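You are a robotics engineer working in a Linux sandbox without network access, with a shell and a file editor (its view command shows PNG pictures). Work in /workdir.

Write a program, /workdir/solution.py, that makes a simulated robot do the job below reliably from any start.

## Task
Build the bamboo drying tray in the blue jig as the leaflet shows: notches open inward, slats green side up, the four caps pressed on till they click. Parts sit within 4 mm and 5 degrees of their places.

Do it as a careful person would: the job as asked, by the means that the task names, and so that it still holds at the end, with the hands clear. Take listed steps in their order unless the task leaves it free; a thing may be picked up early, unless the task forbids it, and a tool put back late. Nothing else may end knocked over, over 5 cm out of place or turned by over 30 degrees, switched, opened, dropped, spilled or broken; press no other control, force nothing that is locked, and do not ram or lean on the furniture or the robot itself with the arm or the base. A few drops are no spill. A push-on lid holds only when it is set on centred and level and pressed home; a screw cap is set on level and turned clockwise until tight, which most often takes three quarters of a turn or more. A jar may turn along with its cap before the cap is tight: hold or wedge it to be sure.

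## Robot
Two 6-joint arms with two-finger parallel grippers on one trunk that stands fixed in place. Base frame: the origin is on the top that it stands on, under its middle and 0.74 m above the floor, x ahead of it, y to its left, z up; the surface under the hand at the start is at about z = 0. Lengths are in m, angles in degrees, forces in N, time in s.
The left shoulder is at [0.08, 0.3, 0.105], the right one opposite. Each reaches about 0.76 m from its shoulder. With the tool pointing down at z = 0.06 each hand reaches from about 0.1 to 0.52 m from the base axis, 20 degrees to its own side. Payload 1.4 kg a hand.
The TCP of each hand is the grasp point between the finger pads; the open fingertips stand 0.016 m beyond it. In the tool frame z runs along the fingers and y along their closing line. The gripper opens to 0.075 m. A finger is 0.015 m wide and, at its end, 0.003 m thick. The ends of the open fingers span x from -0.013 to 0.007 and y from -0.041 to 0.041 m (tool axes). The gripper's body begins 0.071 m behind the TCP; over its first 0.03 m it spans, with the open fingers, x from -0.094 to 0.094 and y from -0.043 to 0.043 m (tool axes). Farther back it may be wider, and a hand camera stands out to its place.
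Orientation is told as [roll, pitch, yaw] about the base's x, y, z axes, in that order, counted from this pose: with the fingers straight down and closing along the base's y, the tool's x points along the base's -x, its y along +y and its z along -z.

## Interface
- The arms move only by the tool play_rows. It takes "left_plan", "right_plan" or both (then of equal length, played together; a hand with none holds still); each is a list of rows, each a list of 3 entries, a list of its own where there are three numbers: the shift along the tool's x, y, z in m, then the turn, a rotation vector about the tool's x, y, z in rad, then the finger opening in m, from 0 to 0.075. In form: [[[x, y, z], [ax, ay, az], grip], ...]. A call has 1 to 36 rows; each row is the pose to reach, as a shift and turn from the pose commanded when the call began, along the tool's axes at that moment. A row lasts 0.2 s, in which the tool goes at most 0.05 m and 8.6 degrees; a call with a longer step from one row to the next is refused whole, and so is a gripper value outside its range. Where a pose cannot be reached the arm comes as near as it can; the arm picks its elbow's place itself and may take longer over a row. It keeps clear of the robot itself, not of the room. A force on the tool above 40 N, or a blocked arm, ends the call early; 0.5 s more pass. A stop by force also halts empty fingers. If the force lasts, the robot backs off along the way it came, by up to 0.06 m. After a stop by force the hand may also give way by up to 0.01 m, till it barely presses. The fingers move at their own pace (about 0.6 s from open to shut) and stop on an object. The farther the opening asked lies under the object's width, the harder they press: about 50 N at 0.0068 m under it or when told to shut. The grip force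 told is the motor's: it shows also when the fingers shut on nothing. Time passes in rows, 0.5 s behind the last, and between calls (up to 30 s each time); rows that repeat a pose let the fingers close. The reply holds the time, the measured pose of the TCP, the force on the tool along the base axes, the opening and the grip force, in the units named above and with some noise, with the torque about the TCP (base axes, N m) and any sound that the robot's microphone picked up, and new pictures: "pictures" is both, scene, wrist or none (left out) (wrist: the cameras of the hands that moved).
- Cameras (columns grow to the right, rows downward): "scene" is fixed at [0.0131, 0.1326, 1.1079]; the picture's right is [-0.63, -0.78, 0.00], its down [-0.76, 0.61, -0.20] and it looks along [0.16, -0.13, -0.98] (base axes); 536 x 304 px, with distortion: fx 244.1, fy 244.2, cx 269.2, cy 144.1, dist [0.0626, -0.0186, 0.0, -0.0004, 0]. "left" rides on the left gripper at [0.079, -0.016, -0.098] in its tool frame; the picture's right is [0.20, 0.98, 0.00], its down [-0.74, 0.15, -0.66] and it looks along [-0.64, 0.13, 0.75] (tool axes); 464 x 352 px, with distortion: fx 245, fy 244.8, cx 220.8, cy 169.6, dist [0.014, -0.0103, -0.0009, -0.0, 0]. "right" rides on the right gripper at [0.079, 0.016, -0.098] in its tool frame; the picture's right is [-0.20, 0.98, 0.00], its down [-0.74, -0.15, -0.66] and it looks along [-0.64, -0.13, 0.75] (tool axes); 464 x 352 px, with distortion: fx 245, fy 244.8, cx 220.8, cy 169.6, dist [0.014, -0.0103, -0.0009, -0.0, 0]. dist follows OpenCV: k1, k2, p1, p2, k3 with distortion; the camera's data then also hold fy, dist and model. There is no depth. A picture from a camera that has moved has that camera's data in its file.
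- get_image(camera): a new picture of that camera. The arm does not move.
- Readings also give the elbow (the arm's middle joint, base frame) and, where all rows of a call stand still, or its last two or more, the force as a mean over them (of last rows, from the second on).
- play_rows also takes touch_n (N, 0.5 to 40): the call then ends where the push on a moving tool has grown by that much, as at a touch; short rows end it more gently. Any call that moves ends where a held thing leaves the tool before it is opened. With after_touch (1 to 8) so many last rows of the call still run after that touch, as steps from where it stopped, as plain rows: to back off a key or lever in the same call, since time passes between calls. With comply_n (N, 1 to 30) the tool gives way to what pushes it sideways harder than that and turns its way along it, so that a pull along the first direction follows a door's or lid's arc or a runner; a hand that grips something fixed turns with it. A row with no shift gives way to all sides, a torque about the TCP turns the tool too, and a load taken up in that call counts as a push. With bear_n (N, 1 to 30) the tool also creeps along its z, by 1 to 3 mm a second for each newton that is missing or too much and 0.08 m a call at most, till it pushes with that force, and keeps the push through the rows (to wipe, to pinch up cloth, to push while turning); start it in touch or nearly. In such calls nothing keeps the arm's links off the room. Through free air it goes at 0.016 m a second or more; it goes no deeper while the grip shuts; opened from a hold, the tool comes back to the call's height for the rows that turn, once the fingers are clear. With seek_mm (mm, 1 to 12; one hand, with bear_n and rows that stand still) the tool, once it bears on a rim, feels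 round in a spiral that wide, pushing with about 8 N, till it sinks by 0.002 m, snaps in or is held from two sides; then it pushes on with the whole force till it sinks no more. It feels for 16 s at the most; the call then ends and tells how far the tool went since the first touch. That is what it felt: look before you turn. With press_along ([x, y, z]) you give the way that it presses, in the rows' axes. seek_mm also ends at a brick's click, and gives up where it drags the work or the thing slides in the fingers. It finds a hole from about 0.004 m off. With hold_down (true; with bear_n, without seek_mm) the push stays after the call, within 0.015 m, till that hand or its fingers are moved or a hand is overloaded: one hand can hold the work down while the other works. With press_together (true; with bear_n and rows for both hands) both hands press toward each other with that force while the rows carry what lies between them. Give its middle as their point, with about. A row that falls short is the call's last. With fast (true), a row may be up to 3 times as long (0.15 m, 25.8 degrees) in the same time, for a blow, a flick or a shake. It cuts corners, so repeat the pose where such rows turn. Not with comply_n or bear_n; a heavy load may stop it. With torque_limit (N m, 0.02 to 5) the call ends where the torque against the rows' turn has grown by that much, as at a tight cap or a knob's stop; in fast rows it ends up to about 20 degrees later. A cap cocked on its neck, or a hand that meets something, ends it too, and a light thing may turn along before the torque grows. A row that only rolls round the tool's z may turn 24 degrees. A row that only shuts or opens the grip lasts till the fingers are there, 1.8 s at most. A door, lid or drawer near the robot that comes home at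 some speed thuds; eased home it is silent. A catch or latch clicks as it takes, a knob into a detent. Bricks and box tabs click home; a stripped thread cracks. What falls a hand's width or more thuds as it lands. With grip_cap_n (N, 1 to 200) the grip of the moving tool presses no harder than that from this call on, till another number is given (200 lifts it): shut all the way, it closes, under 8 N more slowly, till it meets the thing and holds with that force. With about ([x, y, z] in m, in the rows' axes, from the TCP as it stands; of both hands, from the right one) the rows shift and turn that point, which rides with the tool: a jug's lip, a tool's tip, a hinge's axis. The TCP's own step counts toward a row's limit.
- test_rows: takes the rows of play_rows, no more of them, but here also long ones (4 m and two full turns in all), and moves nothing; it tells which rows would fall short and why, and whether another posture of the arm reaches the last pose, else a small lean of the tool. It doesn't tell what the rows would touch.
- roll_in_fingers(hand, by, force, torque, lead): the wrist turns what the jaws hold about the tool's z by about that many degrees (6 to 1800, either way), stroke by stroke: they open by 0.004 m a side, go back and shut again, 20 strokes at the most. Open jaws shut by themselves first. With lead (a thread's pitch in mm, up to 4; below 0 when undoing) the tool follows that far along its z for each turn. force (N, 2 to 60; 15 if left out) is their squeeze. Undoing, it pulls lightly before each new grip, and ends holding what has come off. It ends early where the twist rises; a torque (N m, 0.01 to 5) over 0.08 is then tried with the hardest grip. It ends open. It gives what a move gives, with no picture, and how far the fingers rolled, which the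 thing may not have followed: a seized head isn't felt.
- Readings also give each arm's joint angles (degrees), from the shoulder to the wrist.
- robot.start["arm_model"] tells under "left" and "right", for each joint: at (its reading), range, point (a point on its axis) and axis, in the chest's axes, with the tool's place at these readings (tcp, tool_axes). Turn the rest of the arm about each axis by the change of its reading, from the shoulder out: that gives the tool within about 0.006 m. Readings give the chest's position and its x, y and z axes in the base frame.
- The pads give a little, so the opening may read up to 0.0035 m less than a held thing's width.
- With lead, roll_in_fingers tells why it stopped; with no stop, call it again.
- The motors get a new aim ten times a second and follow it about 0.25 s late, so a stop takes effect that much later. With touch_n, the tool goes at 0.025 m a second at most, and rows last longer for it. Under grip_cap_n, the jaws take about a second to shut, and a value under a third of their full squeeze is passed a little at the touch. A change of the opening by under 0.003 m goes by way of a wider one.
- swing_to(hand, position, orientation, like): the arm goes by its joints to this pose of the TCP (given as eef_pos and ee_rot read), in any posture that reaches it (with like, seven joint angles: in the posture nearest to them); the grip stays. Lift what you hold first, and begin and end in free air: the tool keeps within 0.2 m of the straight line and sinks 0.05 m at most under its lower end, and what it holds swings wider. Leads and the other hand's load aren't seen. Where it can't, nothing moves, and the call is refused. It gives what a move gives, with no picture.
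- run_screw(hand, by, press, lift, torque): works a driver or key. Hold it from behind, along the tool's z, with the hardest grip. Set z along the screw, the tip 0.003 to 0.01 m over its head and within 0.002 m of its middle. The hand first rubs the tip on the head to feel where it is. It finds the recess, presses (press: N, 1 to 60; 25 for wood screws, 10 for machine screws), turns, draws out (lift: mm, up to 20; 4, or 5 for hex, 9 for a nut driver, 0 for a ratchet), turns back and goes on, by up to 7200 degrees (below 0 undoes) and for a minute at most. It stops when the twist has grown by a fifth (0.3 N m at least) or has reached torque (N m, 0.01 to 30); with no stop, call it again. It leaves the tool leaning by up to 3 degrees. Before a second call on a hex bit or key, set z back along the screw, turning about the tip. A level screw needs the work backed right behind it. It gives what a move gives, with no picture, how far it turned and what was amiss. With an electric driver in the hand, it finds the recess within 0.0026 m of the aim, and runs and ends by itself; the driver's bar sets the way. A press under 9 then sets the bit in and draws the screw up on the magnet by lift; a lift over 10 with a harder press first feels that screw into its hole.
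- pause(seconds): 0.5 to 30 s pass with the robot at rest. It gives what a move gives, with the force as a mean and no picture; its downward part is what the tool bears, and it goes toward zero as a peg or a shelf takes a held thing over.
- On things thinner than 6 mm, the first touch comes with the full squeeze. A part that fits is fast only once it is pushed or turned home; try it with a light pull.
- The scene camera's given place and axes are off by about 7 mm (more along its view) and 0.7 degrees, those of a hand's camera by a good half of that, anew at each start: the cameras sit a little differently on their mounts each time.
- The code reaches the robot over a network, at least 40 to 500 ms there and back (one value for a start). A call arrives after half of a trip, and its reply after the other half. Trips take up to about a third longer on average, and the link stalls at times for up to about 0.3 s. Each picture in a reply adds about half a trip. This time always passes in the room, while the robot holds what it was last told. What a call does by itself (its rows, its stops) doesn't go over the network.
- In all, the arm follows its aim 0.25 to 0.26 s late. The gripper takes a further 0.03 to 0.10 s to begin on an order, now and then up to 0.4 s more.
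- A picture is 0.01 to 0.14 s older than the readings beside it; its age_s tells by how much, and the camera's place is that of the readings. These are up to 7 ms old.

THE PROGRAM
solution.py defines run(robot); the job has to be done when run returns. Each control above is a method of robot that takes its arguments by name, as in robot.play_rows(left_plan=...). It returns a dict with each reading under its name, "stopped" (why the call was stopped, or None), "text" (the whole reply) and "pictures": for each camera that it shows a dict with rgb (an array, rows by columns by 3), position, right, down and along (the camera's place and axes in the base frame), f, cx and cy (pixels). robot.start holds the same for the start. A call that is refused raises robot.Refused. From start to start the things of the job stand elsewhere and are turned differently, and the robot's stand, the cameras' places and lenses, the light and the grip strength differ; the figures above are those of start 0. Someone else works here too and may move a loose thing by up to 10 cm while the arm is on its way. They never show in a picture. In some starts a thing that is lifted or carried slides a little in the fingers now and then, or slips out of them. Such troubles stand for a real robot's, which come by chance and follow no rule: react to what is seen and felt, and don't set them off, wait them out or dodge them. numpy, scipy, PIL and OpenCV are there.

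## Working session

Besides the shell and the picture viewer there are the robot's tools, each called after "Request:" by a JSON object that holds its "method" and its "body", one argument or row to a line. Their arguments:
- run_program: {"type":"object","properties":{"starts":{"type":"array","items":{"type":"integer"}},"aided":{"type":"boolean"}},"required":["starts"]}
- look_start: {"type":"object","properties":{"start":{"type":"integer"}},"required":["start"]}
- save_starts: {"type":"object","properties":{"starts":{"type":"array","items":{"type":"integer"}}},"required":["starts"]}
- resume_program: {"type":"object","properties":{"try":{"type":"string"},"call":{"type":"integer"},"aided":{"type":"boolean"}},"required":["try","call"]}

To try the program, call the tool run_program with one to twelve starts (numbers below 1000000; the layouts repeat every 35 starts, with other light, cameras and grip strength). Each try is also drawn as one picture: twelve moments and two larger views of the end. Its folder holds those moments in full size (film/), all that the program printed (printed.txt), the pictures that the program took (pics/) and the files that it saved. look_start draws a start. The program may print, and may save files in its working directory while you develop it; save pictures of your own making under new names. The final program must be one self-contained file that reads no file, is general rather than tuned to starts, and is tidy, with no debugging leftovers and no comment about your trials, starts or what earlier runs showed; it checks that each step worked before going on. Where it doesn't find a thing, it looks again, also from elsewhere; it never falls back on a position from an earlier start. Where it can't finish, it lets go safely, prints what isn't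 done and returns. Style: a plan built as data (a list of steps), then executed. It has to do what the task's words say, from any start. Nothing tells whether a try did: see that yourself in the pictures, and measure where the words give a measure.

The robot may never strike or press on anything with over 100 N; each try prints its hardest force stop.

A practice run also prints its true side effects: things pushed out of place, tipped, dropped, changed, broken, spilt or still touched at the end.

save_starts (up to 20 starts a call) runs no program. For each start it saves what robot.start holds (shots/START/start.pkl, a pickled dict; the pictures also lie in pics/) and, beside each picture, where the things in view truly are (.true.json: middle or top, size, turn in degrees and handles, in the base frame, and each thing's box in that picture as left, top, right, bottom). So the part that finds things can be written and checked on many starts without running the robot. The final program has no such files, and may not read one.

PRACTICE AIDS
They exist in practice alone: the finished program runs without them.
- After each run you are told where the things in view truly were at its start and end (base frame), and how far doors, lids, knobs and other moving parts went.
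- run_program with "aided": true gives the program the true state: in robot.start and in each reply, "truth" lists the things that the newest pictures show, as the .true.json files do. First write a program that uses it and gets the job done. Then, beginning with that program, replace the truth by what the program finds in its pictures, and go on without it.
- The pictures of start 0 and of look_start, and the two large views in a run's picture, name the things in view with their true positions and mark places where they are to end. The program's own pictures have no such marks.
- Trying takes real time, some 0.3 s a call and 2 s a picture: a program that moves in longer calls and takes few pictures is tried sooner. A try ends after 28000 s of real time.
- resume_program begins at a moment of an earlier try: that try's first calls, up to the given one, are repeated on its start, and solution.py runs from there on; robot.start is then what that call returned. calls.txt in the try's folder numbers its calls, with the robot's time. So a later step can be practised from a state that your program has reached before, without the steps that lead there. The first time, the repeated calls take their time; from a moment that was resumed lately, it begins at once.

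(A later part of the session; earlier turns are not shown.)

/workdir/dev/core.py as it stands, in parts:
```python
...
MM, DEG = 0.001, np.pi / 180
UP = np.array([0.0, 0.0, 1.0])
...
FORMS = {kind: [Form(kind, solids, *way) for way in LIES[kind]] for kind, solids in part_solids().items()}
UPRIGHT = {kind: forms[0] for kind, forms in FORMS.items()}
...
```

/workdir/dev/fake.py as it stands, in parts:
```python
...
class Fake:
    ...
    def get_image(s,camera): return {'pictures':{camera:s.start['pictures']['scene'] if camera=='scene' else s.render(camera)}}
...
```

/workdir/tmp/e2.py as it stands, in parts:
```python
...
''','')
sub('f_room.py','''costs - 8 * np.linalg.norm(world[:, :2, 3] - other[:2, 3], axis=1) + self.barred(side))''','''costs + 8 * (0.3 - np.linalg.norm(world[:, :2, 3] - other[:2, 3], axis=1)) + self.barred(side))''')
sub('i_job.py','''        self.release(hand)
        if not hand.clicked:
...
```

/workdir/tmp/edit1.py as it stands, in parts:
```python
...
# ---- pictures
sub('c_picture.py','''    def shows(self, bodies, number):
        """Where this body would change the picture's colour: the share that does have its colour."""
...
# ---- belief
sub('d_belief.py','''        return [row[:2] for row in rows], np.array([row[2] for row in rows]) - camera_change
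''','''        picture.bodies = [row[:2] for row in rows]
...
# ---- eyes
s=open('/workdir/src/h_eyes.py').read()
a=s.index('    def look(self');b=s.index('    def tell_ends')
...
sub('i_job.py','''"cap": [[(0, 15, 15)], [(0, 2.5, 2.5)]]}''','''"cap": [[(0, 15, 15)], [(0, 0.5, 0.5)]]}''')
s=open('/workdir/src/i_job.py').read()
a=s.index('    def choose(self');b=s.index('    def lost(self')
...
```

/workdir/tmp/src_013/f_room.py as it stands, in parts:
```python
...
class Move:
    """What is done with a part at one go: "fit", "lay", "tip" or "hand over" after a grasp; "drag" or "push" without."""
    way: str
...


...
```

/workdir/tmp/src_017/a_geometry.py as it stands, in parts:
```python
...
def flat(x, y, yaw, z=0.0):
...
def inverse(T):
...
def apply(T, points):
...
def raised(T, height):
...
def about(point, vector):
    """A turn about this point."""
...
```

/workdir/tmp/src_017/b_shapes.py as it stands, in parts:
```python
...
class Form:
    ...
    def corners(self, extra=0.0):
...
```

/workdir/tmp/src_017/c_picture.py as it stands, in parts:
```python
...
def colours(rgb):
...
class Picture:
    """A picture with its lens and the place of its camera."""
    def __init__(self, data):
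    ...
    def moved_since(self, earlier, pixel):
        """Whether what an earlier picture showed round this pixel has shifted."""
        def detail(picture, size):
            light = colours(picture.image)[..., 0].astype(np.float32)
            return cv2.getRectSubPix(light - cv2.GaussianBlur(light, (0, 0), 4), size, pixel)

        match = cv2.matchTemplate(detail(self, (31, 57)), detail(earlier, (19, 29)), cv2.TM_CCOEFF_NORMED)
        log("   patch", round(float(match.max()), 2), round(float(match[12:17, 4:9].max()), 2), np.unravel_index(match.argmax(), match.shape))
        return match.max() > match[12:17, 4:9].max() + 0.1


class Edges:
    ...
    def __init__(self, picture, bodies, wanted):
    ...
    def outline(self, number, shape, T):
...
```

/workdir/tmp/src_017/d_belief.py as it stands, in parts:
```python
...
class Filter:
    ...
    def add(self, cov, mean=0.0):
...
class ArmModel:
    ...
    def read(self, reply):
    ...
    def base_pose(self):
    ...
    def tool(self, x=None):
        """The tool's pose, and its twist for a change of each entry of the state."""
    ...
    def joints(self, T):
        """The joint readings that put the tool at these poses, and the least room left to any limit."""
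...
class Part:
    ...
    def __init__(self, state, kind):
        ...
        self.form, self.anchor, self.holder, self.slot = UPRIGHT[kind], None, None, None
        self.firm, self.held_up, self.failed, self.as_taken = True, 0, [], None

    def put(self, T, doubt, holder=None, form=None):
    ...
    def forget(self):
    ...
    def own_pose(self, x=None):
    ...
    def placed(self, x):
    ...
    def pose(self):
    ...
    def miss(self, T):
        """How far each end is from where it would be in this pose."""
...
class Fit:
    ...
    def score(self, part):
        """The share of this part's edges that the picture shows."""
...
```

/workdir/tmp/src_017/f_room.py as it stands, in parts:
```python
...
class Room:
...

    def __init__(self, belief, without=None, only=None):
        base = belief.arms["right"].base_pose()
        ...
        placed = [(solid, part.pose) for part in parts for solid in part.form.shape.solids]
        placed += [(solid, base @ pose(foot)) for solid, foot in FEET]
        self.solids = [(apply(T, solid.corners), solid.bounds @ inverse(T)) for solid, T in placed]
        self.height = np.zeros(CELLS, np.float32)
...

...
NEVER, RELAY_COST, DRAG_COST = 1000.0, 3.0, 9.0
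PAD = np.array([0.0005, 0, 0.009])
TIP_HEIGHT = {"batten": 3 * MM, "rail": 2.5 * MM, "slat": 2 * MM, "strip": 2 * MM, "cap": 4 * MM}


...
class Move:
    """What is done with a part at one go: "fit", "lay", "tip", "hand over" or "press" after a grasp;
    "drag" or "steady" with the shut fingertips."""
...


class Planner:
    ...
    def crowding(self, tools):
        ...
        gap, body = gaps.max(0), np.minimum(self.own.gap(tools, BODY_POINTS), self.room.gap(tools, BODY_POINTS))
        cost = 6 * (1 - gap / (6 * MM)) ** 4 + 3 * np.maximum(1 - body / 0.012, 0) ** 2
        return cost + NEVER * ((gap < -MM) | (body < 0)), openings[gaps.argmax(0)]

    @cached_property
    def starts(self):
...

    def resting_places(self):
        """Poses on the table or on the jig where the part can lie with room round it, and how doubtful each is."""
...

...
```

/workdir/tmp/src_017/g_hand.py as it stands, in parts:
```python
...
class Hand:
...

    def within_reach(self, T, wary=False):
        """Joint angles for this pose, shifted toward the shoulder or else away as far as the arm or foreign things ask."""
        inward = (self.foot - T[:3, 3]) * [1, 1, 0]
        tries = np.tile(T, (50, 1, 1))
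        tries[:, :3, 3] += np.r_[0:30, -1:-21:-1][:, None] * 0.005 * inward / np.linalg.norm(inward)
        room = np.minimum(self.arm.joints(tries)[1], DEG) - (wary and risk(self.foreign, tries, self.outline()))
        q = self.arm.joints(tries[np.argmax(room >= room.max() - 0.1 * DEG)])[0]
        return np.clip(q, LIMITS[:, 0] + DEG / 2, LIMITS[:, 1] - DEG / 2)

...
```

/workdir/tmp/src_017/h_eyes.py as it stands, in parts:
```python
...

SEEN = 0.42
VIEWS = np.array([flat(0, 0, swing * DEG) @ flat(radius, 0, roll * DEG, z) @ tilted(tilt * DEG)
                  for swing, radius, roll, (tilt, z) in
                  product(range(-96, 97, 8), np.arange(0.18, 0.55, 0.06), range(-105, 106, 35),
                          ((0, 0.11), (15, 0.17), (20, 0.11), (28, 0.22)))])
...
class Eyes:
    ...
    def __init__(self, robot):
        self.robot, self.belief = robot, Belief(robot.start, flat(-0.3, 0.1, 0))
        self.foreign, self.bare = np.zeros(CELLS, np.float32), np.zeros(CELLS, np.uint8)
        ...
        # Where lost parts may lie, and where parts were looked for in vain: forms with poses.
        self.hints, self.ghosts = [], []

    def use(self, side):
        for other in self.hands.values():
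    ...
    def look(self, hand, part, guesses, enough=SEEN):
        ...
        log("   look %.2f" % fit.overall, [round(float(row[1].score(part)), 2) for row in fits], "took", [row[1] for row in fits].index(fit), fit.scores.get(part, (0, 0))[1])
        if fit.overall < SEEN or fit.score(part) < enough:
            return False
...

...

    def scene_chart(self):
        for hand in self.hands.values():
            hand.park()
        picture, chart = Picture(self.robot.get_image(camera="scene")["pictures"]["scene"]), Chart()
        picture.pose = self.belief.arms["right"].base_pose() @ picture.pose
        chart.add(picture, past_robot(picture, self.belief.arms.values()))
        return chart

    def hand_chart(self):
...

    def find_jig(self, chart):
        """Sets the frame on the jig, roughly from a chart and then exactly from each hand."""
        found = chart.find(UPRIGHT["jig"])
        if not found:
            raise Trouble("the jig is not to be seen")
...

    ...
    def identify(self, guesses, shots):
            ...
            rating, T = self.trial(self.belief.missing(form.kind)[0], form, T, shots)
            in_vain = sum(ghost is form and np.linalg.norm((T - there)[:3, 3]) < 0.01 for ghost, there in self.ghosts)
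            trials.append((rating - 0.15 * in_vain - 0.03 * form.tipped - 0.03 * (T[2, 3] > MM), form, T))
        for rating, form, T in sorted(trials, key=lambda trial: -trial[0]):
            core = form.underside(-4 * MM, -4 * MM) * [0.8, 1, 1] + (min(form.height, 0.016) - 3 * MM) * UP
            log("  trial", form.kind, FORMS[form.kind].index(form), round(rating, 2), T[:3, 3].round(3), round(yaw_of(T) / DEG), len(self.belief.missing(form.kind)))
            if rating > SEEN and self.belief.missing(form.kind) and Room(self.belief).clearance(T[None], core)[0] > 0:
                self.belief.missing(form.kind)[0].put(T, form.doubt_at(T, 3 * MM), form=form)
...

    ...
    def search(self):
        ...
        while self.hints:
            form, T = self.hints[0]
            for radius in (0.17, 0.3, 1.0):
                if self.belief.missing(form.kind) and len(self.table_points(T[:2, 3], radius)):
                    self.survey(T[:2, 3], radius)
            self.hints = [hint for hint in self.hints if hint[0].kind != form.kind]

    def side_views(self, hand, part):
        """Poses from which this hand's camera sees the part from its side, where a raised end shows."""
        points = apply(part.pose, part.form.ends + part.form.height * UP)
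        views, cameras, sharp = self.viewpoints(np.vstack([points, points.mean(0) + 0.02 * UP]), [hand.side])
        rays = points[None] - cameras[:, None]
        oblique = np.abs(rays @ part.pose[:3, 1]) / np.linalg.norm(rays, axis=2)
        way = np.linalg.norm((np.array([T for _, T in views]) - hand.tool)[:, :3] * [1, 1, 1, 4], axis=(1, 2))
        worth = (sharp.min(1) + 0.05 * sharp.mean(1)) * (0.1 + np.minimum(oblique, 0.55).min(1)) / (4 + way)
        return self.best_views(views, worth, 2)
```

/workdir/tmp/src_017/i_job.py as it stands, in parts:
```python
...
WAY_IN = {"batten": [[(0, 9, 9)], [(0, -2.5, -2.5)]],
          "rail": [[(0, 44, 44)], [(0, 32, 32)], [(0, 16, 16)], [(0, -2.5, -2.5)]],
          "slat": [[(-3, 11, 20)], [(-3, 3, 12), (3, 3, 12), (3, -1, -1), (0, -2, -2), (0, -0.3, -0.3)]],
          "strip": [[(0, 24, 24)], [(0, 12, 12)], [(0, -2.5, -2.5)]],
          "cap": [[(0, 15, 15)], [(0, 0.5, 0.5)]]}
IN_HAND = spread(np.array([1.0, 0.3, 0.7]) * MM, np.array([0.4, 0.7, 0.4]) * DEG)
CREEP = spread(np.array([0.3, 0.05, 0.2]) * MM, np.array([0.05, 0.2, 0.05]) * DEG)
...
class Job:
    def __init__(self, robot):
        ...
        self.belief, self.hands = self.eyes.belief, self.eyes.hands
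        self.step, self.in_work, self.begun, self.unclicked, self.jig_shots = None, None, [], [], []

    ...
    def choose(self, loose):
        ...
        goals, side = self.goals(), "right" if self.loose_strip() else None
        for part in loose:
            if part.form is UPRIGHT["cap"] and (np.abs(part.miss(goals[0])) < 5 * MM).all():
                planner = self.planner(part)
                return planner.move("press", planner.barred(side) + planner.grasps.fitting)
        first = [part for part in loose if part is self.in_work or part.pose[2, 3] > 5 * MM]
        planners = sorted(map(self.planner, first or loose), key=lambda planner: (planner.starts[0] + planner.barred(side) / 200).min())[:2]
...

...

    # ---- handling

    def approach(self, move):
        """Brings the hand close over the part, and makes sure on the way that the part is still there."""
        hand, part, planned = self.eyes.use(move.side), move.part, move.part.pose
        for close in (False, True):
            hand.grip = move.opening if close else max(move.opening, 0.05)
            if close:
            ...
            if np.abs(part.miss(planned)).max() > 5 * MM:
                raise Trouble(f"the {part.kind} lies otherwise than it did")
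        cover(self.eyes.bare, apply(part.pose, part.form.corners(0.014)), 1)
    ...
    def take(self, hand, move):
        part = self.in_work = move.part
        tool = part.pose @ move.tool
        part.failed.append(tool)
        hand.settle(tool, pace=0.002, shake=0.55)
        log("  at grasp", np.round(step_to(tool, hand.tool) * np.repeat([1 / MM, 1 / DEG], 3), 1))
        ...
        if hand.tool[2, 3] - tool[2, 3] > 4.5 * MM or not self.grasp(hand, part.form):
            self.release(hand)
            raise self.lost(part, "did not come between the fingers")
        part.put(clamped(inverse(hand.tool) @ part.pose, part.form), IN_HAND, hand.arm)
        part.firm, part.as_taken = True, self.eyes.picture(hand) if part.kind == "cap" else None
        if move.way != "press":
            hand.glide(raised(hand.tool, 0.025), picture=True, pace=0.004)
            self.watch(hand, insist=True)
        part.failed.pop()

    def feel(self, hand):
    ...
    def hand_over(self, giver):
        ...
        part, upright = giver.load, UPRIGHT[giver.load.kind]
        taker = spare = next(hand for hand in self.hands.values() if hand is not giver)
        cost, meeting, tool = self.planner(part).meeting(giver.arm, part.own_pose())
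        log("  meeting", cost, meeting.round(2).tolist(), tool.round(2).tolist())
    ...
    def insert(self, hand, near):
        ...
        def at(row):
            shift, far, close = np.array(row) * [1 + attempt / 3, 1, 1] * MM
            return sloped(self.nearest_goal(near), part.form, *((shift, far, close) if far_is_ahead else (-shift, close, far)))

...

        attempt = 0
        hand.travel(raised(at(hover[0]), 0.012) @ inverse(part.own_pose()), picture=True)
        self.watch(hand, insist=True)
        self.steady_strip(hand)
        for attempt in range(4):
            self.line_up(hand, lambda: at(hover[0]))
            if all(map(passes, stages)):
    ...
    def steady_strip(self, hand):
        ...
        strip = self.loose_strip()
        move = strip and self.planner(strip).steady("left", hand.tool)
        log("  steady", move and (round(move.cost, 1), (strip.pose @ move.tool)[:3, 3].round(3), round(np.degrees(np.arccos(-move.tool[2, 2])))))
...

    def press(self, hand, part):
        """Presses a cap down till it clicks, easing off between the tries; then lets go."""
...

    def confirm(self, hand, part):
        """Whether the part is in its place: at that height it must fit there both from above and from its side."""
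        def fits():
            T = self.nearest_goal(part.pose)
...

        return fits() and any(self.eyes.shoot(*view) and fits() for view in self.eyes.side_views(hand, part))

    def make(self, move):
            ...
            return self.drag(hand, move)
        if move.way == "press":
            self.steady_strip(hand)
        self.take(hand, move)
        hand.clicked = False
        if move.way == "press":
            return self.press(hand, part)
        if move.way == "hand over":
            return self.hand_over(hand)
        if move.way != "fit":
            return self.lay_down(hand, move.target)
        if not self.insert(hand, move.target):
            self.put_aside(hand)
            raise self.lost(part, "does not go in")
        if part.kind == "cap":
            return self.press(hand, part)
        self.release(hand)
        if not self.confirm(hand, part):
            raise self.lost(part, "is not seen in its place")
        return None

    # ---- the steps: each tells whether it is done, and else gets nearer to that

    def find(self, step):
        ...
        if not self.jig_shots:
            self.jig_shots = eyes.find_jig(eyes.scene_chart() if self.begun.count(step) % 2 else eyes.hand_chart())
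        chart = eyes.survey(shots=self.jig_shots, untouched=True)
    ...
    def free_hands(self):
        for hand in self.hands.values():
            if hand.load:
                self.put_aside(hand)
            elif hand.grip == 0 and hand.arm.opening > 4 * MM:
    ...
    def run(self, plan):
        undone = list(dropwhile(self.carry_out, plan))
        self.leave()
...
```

View /workdir/tmp/a.png

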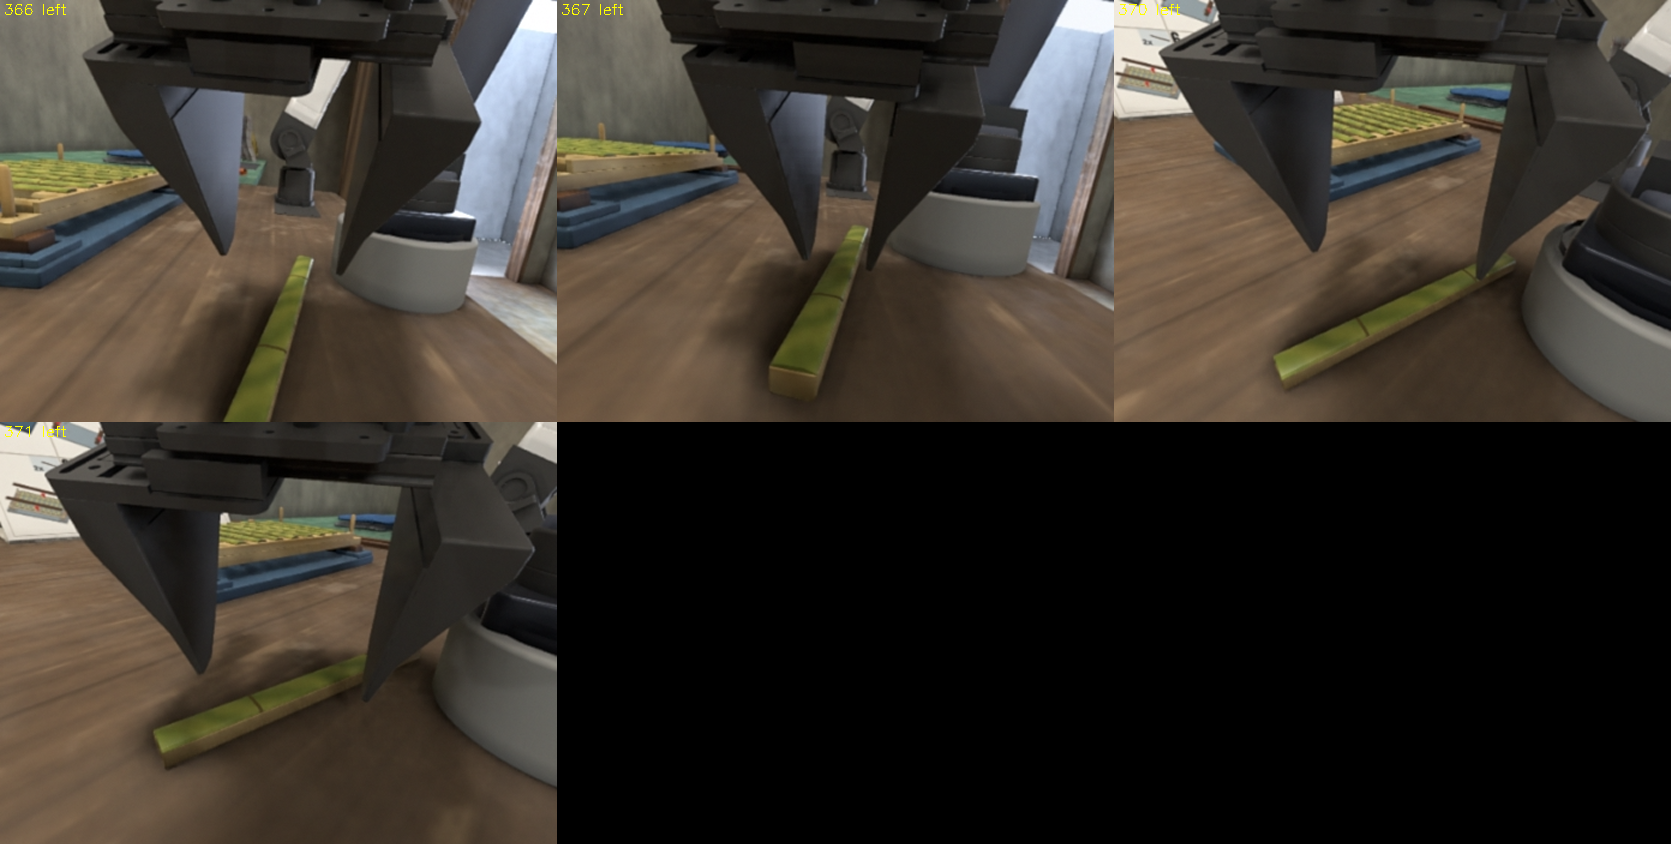

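```bash
cd /workdir/tmp; cat sub.py; cat > ed18.py <<'EOF'
from sub import sub
# A: light-proof slide check
sub('c_picture.py','''        """Whether what an earlier picture showed round this pixel has shifted."""
        def detail(picture, size):
            light = colours(picture.image)[..., 0].astype(np.float32)
            return cv2.getRectSubPix(light - cv2.GaussianBlur(light, (0, 0), 4), size, pixel)

        match = cv2.matchTemplate(detail(self, (31, 57)), detail(earlier, (19, 29)), cv2.TM_CCOEFF_NORMED)''',
'''        """Whether the edges that an earlier picture showed round this pixel have shifted, whatever the light."""
        def edges(picture, size):
            down, right = np.gradient(np.log(cv2.GaussianBlur(picture.image, (0, 0), 0.5) + 6), axis=(0, 1))
            way = ((right + 1j * down) ** 2).mean(2)
            way /= np.abs(way) + 0.05 ** 2
            return cv2.merge([cv2.getRectSubPix(half.astype(np.float32), size, pixel) for half in (way.real, way.imag)])

        match = cv2.matchTemplate(edges(self, (37, 73)), edges(earlier, (25, 45)), cv2.TM_CCORR_NORMED)''')
sub('c_picture.py','match[12:17, 4:9].max() + 0.1','match[12:17, 4:9].max() + 0.07')
# B: loads keep off the robot
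sub('g_hand.py','''    def within_reach(self, T, wary=False):
        """Joint angles for this pose, shifted toward the shoulder or else away as far as the arm or foreign things ask."""
        inward = (self.foot - T[:3, 3]) * [1, 1, 0]
        tries = np.tile(T, (50, 1, 1))
        tries[:, :3, 3] += np.r_[0:30, -1:-21:-1][:, None] * 0.005 * inward / np.linalg.norm(inward)
        room = np.minimum(self.arm.joints(tries)[1], DEG) - (wary and risk(self.foreign, tries, self.outline()))
''','''    def scrape(self, poses):
        """How far the load, with the tool in these poses, reaches into the room round the trunk and the shoulders."""
        if not self.load:
            return np.zeros(len(poses))
        points = apply(inverse(self.arm.base_pose()) @ poses @ self.load.own_pose(), self.load.form.underside())
        gaps = np.linalg.norm(points[..., None, :2] - [foot[:2] for _, foot in FEET], axis=-1)
        return np.maximum(0.1 - gaps.min((1, 2)), 0)

    def within_reach(self, T, wary=False):
        """Joint angles for this pose, shifted toward the shoulder or else away as far as the arm or things about ask."""
        inward, shifts = (self.foot - T[:3, 3]) * [1, 1, 0], np.r_[0:30, -1:-31:-1] * 0.005
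        tries = np.tile(T, (len(shifts), 1, 1))
        tries[:, :3, 3] += shifts[:, None] * inward / np.linalg.norm(inward)
        room = np.minimum(self.arm.joints(tries)[1], DEG)
        if wary:
            scrape = self.scrape(tries)
            room -= risk(self.foreign, tries, self.outline()) + np.maximum(scrape, scrape[0] * (shifts > 0))
''')
# D
sub('h_eyes.py','if fit.overall < SEEN or fit.score(part) < enough:','if max(fit.overall, fit.score(part) - 0.12) < SEEN or fit.score(part) < enough:')
# E: sight line to a cap
sub('f_room.py','''        cost = 6 * (1 - gap / (6 * MM)) ** 4 + 3 * np.maximum(1 - body / 0.012, 0) ** 2
''','''        cost = 6 * (1 - gap / (6 * MM)) ** 4 + 3 * np.maximum(1 - body / 0.012, 0) ** 2
        if self.form.kind == "cap":
            cost += 5 * (self.room.clearance(tools, SIGHT) < 0)
''')
sub('f_room.py','''PAD = np.array([0.0005, 0, 0.009])
''','''PAD = np.array([0.0005, 0, 0.009])
SIGHT = np.linspace([0.079, 0, -0.098], PAD, 30)
''')
# G
sub('f_room.py','''    def __init__(self, belief, without=None, only=None):''','''    def __init__(self, belief, without=None, only=None, feet=FEET):''')
sub('f_room.py','''for solid, foot in FEET]
        self.solids''','''for solid, foot in feet]
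        self.solids''')
sub('h_eyes.py','and Room(self.belief).clearance(T[None], core)[0] > 0:','and Room(self.belief, feet=()).clearance(T[None], core)[0] > 0:')
# F
sub('h_eyes.py','''            in_vain = sum(ghost is form and np.linalg.norm((T - there)[:3, 3]) < 0.01 for ghost, there in self.ghosts)
            trials.append((rating - 0.15 * in_vain - 0.03 * form.tipped - 0.03 * (T[2, 3] > MM), form, T))
''','''            in_vain = sum(0.08 * (ghost.kind == form.kind) + 0.04 * (ghost is form)
                          for ghost, there in self.ghosts if np.linalg.norm((T - there)[:3, 3]) < 0.01)
            trials.append((rating - in_vain - 0.03 * form.tipped - 0.03 * (T[2, 3] > MM), form, T))
''')
sub('h_eyes.py','''            form, T = self.hints[0]
            for radius in (0.17, 0.3, 1.0):
                if self.belief.missing(form.kind) and len(self.table_points(T[:2, 3], radius)):
                    self.survey(T[:2, 3], radius)
            self.hints = [hint for hint in self.hints if hint[0].kind != form.kind]
''','''            form, T = self.hints[0]
            sought = self.belief.missing(form.kind)
            for radius in (0.17, 0.3, 1.0):
                if self.belief.missing(form.kind) and len(self.table_points(T[:2, 3], radius)):
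                    self.survey(T[:2, 3], radius)
            self.hints = [hint for hint in self.hints if hint[0].kind != form.kind]
            for part in sought:
                if part.kind == "cap" and part in self.belief.parts:
                    self.scrutinise(part)

    def scrutinise(self, part):
        """Looks at a small part from close by and from several sides, to tell on which face it lies."""
        T = part.pose
        shots = self.tour(apply(T, part.form.corners()), 4, 1.5)
        guesses = [(form, T @ flat(0, 0, yaw * DEG)) for form in FORMS[part.kind] for yaw in range(0, 360, 360 if form.round else 45)]
        part.forget()
        self.identify(guesses, shots)
''')
# I: jig finding
sub('h_eyes.py','''SEEN = 0.42
''','''SEEN = 0.42
# Where the robot is taken to stand till the jig is found.
STAND = flat(-0.3, 0.1, 0)
''')
sub('h_eyes.py','''Belief(robot.start, flat(-0.3, 0.1, 0))''','''Belief(robot.start, STAND)''')
sub('h_eyes.py','''        self.hints, self.ghosts = [], []
''','''        self.hints, self.ghosts = [], []
        self.first_sight = past_robot(self.scene(robot.start), self.belief.arms.values())
''')
sub('h_eyes.py','''    def scene_chart(self):
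        for hand in self.hands.values():
            hand.park()
        picture, chart = Picture(self.robot.get_image(camera="scene")["pictures"]["scene"]), Chart()
        picture.pose = self.belief.arms["right"].base_pose() @ picture.pose
        chart.add(picture, past_robot(picture, self.belief.arms.values()))
        return chart
''','''    def scene(self, reply):
        picture = Picture(reply["pictures"]["scene"])
        picture.pose = self.belief.arms["right"].base_pose() @ picture.pose
        return picture

    def scene_chart(self):
        """The table as the scene camera shows it; what the parked arms hide is filled in from its first picture."""
        for hand in self.hands.values():
            hand.park()
        picture, chart = self.scene(self.robot.get_image(camera="scene")), Chart()
        chart.add(picture, past_robot(picture, self.belief.arms.values()))
        chart.add(self.scene(self.robot.start), self.first_sight)
        return chart
''')
sub('h_eyes.py','''    def find_jig(self, chart):
        """Sets the frame on the jig, roughly from a chart and then exactly from each hand."""
        found = chart.find(UPRIGHT["jig"])
''','''    def find_jig(self, charting):
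        """Sets the frame on the jig, roughly from a chart that is made thus, and then exactly from each hand."""
        for arm in self.belief.arms.values():
            arm.anchor = STAND
        found = [T for T in charting().find(UPRIGHT["jig"])
                 if all(np.linalg.norm(T[:3, 3] - hand.foot) < 0.76 and T[0, 3] > hand.foot[0] for hand in self.hands.values())]
''')
sub('i_job.py','eyes.find_jig(eyes.scene_chart() if self.begun.count(step) % 2 else eyes.hand_chart())','eyes.find_jig(eyes.scene_chart if self.begun.count(step) % 2 else eyes.hand_chart)')
# C
sub('i_job.py','''          "rail": [[(0, 44, 44)], [(0, 32, 32)], [(0, 16, 16)], [(0, -2.5, -2.5)]],''','''          "rail": [[(0, 44, 47)], [(0, 36, 39), (0, 32, 32)], [(0, 16, 16)], [(0, -2.5, -2.5)]],''')
sub('i_job.py','''          "strip": [[(0, 24, 24)], [(0, 12, 12)], [(0, -2.5, -2.5)]],
          "cap": [[(0, 15, 15)], [(0, 0.5, 0.5)]]}
''','''          "strip": [[(0, 24, 27)], [(0, 16, 19), (0, 12, 12)], [(0, -2.5, -2.5)]],
          "cap": [[(0, 15, 15)], [(0, 3, 3)], [(0, -2.5, -2.5), (0, 3, 3)]]}
# How far (mm) the near end, which the camera may not see, is swung aside at each attempt to find its pin.
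SWINGS = dict.fromkeys(("rail", "strip"), (0, 0, 2, -2, 3.5, -3.5))
''')
sub('i_job.py','''            return sloped(self.nearest_goal(near), part.form, *((shift''','''            goal = self.nearest_goal(near) @ about(part.form.ends[int(far_is_ahead)], swing * MM / part.form.length * UP)
            return sloped(goal, part.form, *((shift''')
sub('i_job.py','''        attempt = 0
        hand.travel(''','''        attempt = swing = 0
        hand.travel(''')
sub('i_job.py','''        for attempt in range(4):
            self.line_up''','''        for attempt, swing in enumerate(SWINGS.get(part.kind, [0] * 4)):
            self.line_up''')
# H
sub('i_job.py','''move.part, move.part.pose
        for close''','''move.part, move.part.pose
        part.failed.append(planned @ move.tool)
        for close''')
sub('i_job.py','''                raise Trouble(f"the {part.kind} lies otherwise''','''                part.failed.pop()
                raise Trouble(f"the {part.kind} lies otherwise''')
sub('i_job.py','''        tool = part.pose @ move.tool
        part.failed.append(tool)
''','''        tool, hand.clicked = part.pose @ move.tool, False
''')
# J: caps
sub('i_job.py','''        if move.way != "press":
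            hand.glide(raised(hand.tool, 0.025), picture=True, pace=0.004)
            self.watch(hand, insist=True)
''','''        hand.glide(raised(hand.tool, 0.025), picture=True, pace=0.004)
        self.watch(hand, insist=True)
''')
sub('i_job.py','''        for part in loose:
            if part.form is UPRIGHT["cap"] and (np.abs(part.miss(goals[0])) < 5 * MM).all():
                planner = self.planner(part)
                return planner.move("press", planner.barred(side) + planner.grasps.fitting)
''','''        loose = [part for part in loose if self.step not in part.misfits] or loose
''')
sub('i_job.py','''self.planner(strip).steady("left", hand.tool)''','''self.planner(strip).steady(self.other(hand).side, hand.tool)''')
sub('i_job.py','''        taker = spare = next(hand for hand in self.hands.values() if hand is not giver)
''','''        taker = spare = self.other(giver)
''')
sub('i_job.py','''    # ---- handling

''','''    # ---- handling

    def other(self, hand):
        return next(each for each in self.hands.values() if each is not hand)

''')
s=open('/workdir/src/i_job.py').read()
a=s.index('    def press(self, hand, part):');b=s.index('    def confirm(self')
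s=s[:a]+'''    def press(self, hand):
        """Presses a cap that is on its pin harder, unless its strip may seesaw.  If it does not click, lifts it off."""
        part, goal = hand.load, self.nearest_goal(hand.load.pose)
        safe = part.misfits or not (self.loose_strip() and self.other(hand).parked)
        log("  gentle", hand.clicked, "safe", bool(safe))
        for force in (8, 14):
            if safe and not hand.clicked:
                hand.play([hand.aim] * 14, bear_n=force, press_along=(-hand.tool[2, :3]).tolist())
                log("  bear", force, np.round(part.miss(goal)[0] / MM, 1), "lean", np.round(part.pose[:2, 2] / DEG, 1), np.round(hand.tool[:3, 3] / MM, 1), hand.clicked)
                if not hand.clicked:
                    self.lower(hand, raised(goal, 3 * MM))
        if not hand.clicked:
            self.lower(hand, raised(goal, 16 * MM))
        return hand.clicked

    def next_pin(self, hand):
        """Turns to a free pin that the held cap has not been tried on, the same batten's first.  Gives the pose there."""
        part, taken = hand.load, [cap.slot for cap in self.placed("cap")]
        part.misfits += [self.step] * bool(part.firm)
        self.eyes.use(hand.side)
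        free = [step for step in self.plan if step.kind == "cap" and step not in part.misfits + taken]
        for step in sorted(free, key=lambda step: step.y != self.step.y) * bool(part.firm):
            goals = self.goals(step)
            costs = self.planner(part).held_costs(goals)
            log("  next pin", step, costs.min())
            if costs.min() < 2 * RELAY_COST:
                self.step = step
                return goals[costs.argmin()]
        raise Trouble("the cap did not click")

    def leave_cap(self, hand):
        """Lets go of a cap that has clicked."""
        part = hand.load
        part.slot = self.step
        self.release(hand)
        part.put(self.goals()[0], part.form.lying(MM))
        self.eyes.use(hand.side)

'''+s[b:]
a=s.index('        if move.way == "press":\n            self.steady_strip');b=s.index('    # ---- the steps')
s=s[:a]+'''        self.take(hand, move)
        if move.way == "hand over":
            return self.hand_over(hand)
        if move.way != "fit":
            return self.lay_down(hand, move.target)
        target = move.target
        while self.insert(hand, target):
            if part.kind != "cap":
                return self.leave_part(hand)
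            if self.press(hand):
                return self.leave_cap(hand)
            target = self.next_pin(hand)
        self.put_aside(hand)
        raise self.lost(part, "does not go in")

'''+s[b:]
open('/workdir/src/i_job.py','w').write(s)
sub('i_job.py','''    def confirm(self, hand, part):
        """Whether the part is in its place: at that height it must fit there both from above and from its side."""
''','''    def leave_part(self, hand):
        """Lets go of a part in its place.  At that height it must then fit the pictures from above and from its side."""
        part = hand.load

''')
sub('i_job.py','''        return fits() and any(self.eyes.shoot(*view) and fits() for view in self.eyes.side_views(hand, part))
''','''        self.release(hand)
        if not (fits() and any(self.eyes.shoot(*view) and fits() for view in self.eyes.side_views(hand, part))):
            raise self.lost(part, "is not seen in its place")
''')
sub('i_job.py','''            if hand.load:
                self.put_aside(hand)''','''            if hand.load and hand.load.kind == "cap" and hand.clicked:
                self.leave_cap(hand)
            elif hand.load:
                self.put_aside(hand)''')
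sub('i_job.py','''self.step, self.in_work, self.begun, self.unclicked, self.jig_shots = None, None, [], [], []''','''self.plan, self.step, self.in_work, self.begun, self.jig_shots = [], None, None, [], []''')
sub('i_job.py','''        undone = list(dropwhile''','''        self.plan = plan
        undone = list(dropwhile''')
sub('d_belief.py','''self.firm, self.held_up, self.failed, self.as_taken = True, 0, [], None''','''self.firm, self.held_up, self.as_taken = True, 0, None
        # The grasps that came to nothing, and the steps at whose pins a cap did not click.
        self.failed, self.misfits = [], []''')
sub('f_room.py','''    def resting_places(self):''','''    def held_costs(self, goals):
        """For each of these poses: the cost of fitting the part there as it is held."""
        k = np.linalg.norm(self.grasps.tools - inverse(self.part.own_pose()), axis=(1, 2)).argmin()
        return self.goal_costs(goals)[self.arms.index(self.part.holder), :, k]

    def resting_places(self):''')
sub('f_room.py','''"fit", "lay", "tip", "hand over" or "press" after a grasp;''','''"fit", "lay", "tip" or "hand over" after a grasp;''')
EOF
python3 ed18.py && cd .. && python3 dev/make.py && cat dev/fake.py
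```

```text
def sub(fn,a,b):
    p='/workdir/src/'+fn;s=open(p).read()
    assert s.count(a)==1,(fn,s.count(a),a)
    open(p,'w').write(s.replace(a,b))
"""kinematic stand-in with flat rendering: only for catching coding errors. usage: fake.py layout [drop:pick:form | slide:pick | move:pick ...]"""
from replay import *
import time,pickle,copy
import core
from core import *
RGB=np.linalg.inv(np.array([[0.3,0.5,0.2],[1,-1,0],[0.5,0.5,-1]]).T)
def layout(i): return pickle.load(open(f'/workdir/tmp/lay{i}.pkl','rb'))
class Fake:
    class Refused(Exception): pass
    def __init__(s,i,events=()):
        s.start=pickle.load(open(f'../shots/{i}/start.pkl','rb'));s.W,tb,_,_=layout(i);s.n=0;s.np=0;s.t=0;s.events=[e.split(':') for e in events];s.picks=0;s.since=0
        s.things=[[UPRIGHT['jig'],np.eye(4),None]]+[[UPRIGHT[k],T,None] for k,T in tb]
        while sum(t[0].kind=='cap' for t in s.things)<4: s.things.append([UPRIGHT['cap'],flat(-.135,-.05*len(s.things)+.9,0),None])
        s.T={h:tool_reading(s.start,h) for h in SHOULDER};s.w={h:.075 for h in SHOULDER};s.g=dict(s.w)
        s.mount={h:inverse(s.T[h])@Picture(s.start['pictures'][h]).pose for h in SHOULDER};s.rng=np.random.default_rng(0);s.rays={}
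        s.start=dict(s.start);s.start['pictures']=dict(s.start['pictures'],**{h:s.render(h) for h in SHOULDER})
    def world(s,t): return s.W@s.T[t[2]]@t[1] if t[2] else t[1]
    def render(s,h):
        s.np+=1;d=dict(s.start['pictures'][h]);C=s.T[h]@s.mount[h];d.update(position=C[:3,3],right=C[:3,0],down=C[:3,1],along=C[:3,2])
        p=Picture(d);p.pose=s.W@C;w,H=p.size
        if h not in s.rays: s.rays[h]=p.rays(np.mgrid[0:H,0:w][::-1].reshape(2,-1).T*1.)
        bodies=[(t[0].shape,s.world(t)) for t in s.things]
        for o in {h}|{t[2] for t in s.things if t[2]}: tool=s.W@s.T[o];bodies+=[*zip(FINGERS[o],[tool@pose((0,k*s.w[o]/2,0)) for k in(1,-1)]),(PALM,tool)]
        near,paint,facing,_=p.cast(bodies,s.rays[h]);c=shaded(paint,facing)
        d['rgb']=(cv2.GaussianBlur((np.exp(c@RGB)-6).reshape(H,w,3),(0,0),.7)+s.rng.normal(0,1.5,(H,w,3))).clip(0,255).astype(np.uint8);return d
    def get_image(s,camera): return {'pictures':{camera:s.start['pictures']['scene'] if camera=='scene' else s.render(camera)}}
    def swing_to(s,hand,**k): return s.play_rows(**{hand+'_plan':[[[0,0,0],[0,0,0],s.g[hand]]]})
    def rest(s,t):
        U=s.world(t)@t[0].upright;t[2]=None
        if t[0].kind=='cap':
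            z=U[:3,2];f=FORMS['cap'][0 if z[2]>.7 else 2 if z[2]<-.7 else 1];T=flat(*apply(U,[[0,0,.009]])[0,:2],np.arctan2(z[1],z[0]),U[2,3] if z[2]>.99 else 0)
        else: f,T=max(((f,U@w@inverse(f.upright)) for f in FORMS[t[0].kind] for w in UPRIGHT[t[0].kind].likes),key=lambda a:a[1][2,2])
        z=T[2,3];lv=np.array([0,.012]+[LEVEL[f.kind]]);t[:2]=f,levelled(T,lv[np.abs(lv-z).argmin()])
    def play_rows(s,pictures=None,left_plan=None,right_plan=None,**k):
        s.n+=1;h='left' if left_plan else 'right';rows=left_plan or right_plan;assert len(rows)<=36;T0=last=s.T[h];heard=stopped=None;s.t+=.2*len(rows)+.8
        held=[t for t in s.things if t[2]==h]
        for sh,ro,g in rows:
            T=T0@pose(sh,turn(ro));d=step_to(last,T);assert np.linalg.norm(d[:3])<.05 and np.linalg.norm(d[3:])<8.6*DEG and 0<=g<=.075,d;last=T
            q,bent=joints_for(h,T)
            if bent<0 or (q<LIMITS[:,0]-DEG).any() or (q>LIMITS[:,1]+DEG).any(): print('!! out of reach',np.degrees(q))
            if body_gap(h,q,T)<-.005: print('!! body',body_gap(h,q,T))
            o='left' if h=='right' else 'right';pts=lambda T,w:apply(T,np.vstack([jaw_points(w),BODY_POINTS]))
            if np.linalg.norm(T[:3,3]-s.T[o][:3,3])<.35:
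                dist=cKDTree(pts(s.T[o],s.w[o])).query(pts(T,s.w[h]))[0].min()
                if dist<.012: print('!! hands',round(dist,3))
        s.T[h]=T;tool=s.W@T;s.g[h]=g
        if held and g>s.w[h]: s.rest(held[0]);held=[]
        if 'bear_n' in k and np.abs(np.abs(tool[:2,3])-[PIN_X,PIN_Y]).max()<.02 and (not held or ['mute',str(s.picks)] not in s.events): heard='snap'
        if not held and g<s.w[h]:
            for t in s.things[1:]:
                for f,way in ([(UPRIGHT[t[0].kind],t[0].upright)] if t[2] else [(t[0],np.eye(4))]):
                    M=s.world(t)@way;p=apply(inverse(M)@tool,[PAD+[0,0,.004]])[0];L,Wd,H=f.size
                    if abs(p[0])<L/2 and abs(p[1])<s.w[h]/2 and 0<p[2]<H+.001 and g<Wd<s.w[h]: t[:]=f,clamped(inverse(tool)@M,f),h;held=[t];s.picks+=1;s.since=s.n
        for e in list(s.events):
            if int(e[1])==s.picks and s.n==s.since+1 and held and e[0] in('drop','slide'):
                s.events.remove(e);t=held[0];print('!! EVENT',e,t[0].kind)
                if e[0]=='drop': t[:]=FORMS[t[0].kind][int(e[2])],levelled(s.world(t),0)@flat(.005,.004,.1),None;held=[];stopped='left the tool'
                else: t[1]=pose((0,0,.004))@pivot(10)@t[1]
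        s.w[h]=held[0][0].width-.001 if held else g
        r={'stopped':stopped,'text':'','heard':heard,'pictures':{h:s.render(h)} if pictures and not stopped else {}}
        for h in SHOULDER: r.update({h+'_eef_pos':s.T[h][:3,3],h+'_ee_rot':Rotation.from_matrix(s.T[h][:3,:3]@TOOL_DOWN).as_euler('xyz',degrees=True),h+'_gripper_width':s.w[h],h+'_wrist_force':[0,0,0],h+'_joint angles':[0]*7})
        return r
if __name__=='__main__':
    f=Fake(int(sys.argv[1]),sys.argv[2:]);t=time.time();core.log=lambda *w,quiet=False:quiet or print(f.n,f.picks,round(time.time()-t),'|',*w,flush=True);core.run(f);print('calls',f.n,'pics',f.np,'simtime',f.t,'cpu',time.time()-t)
```

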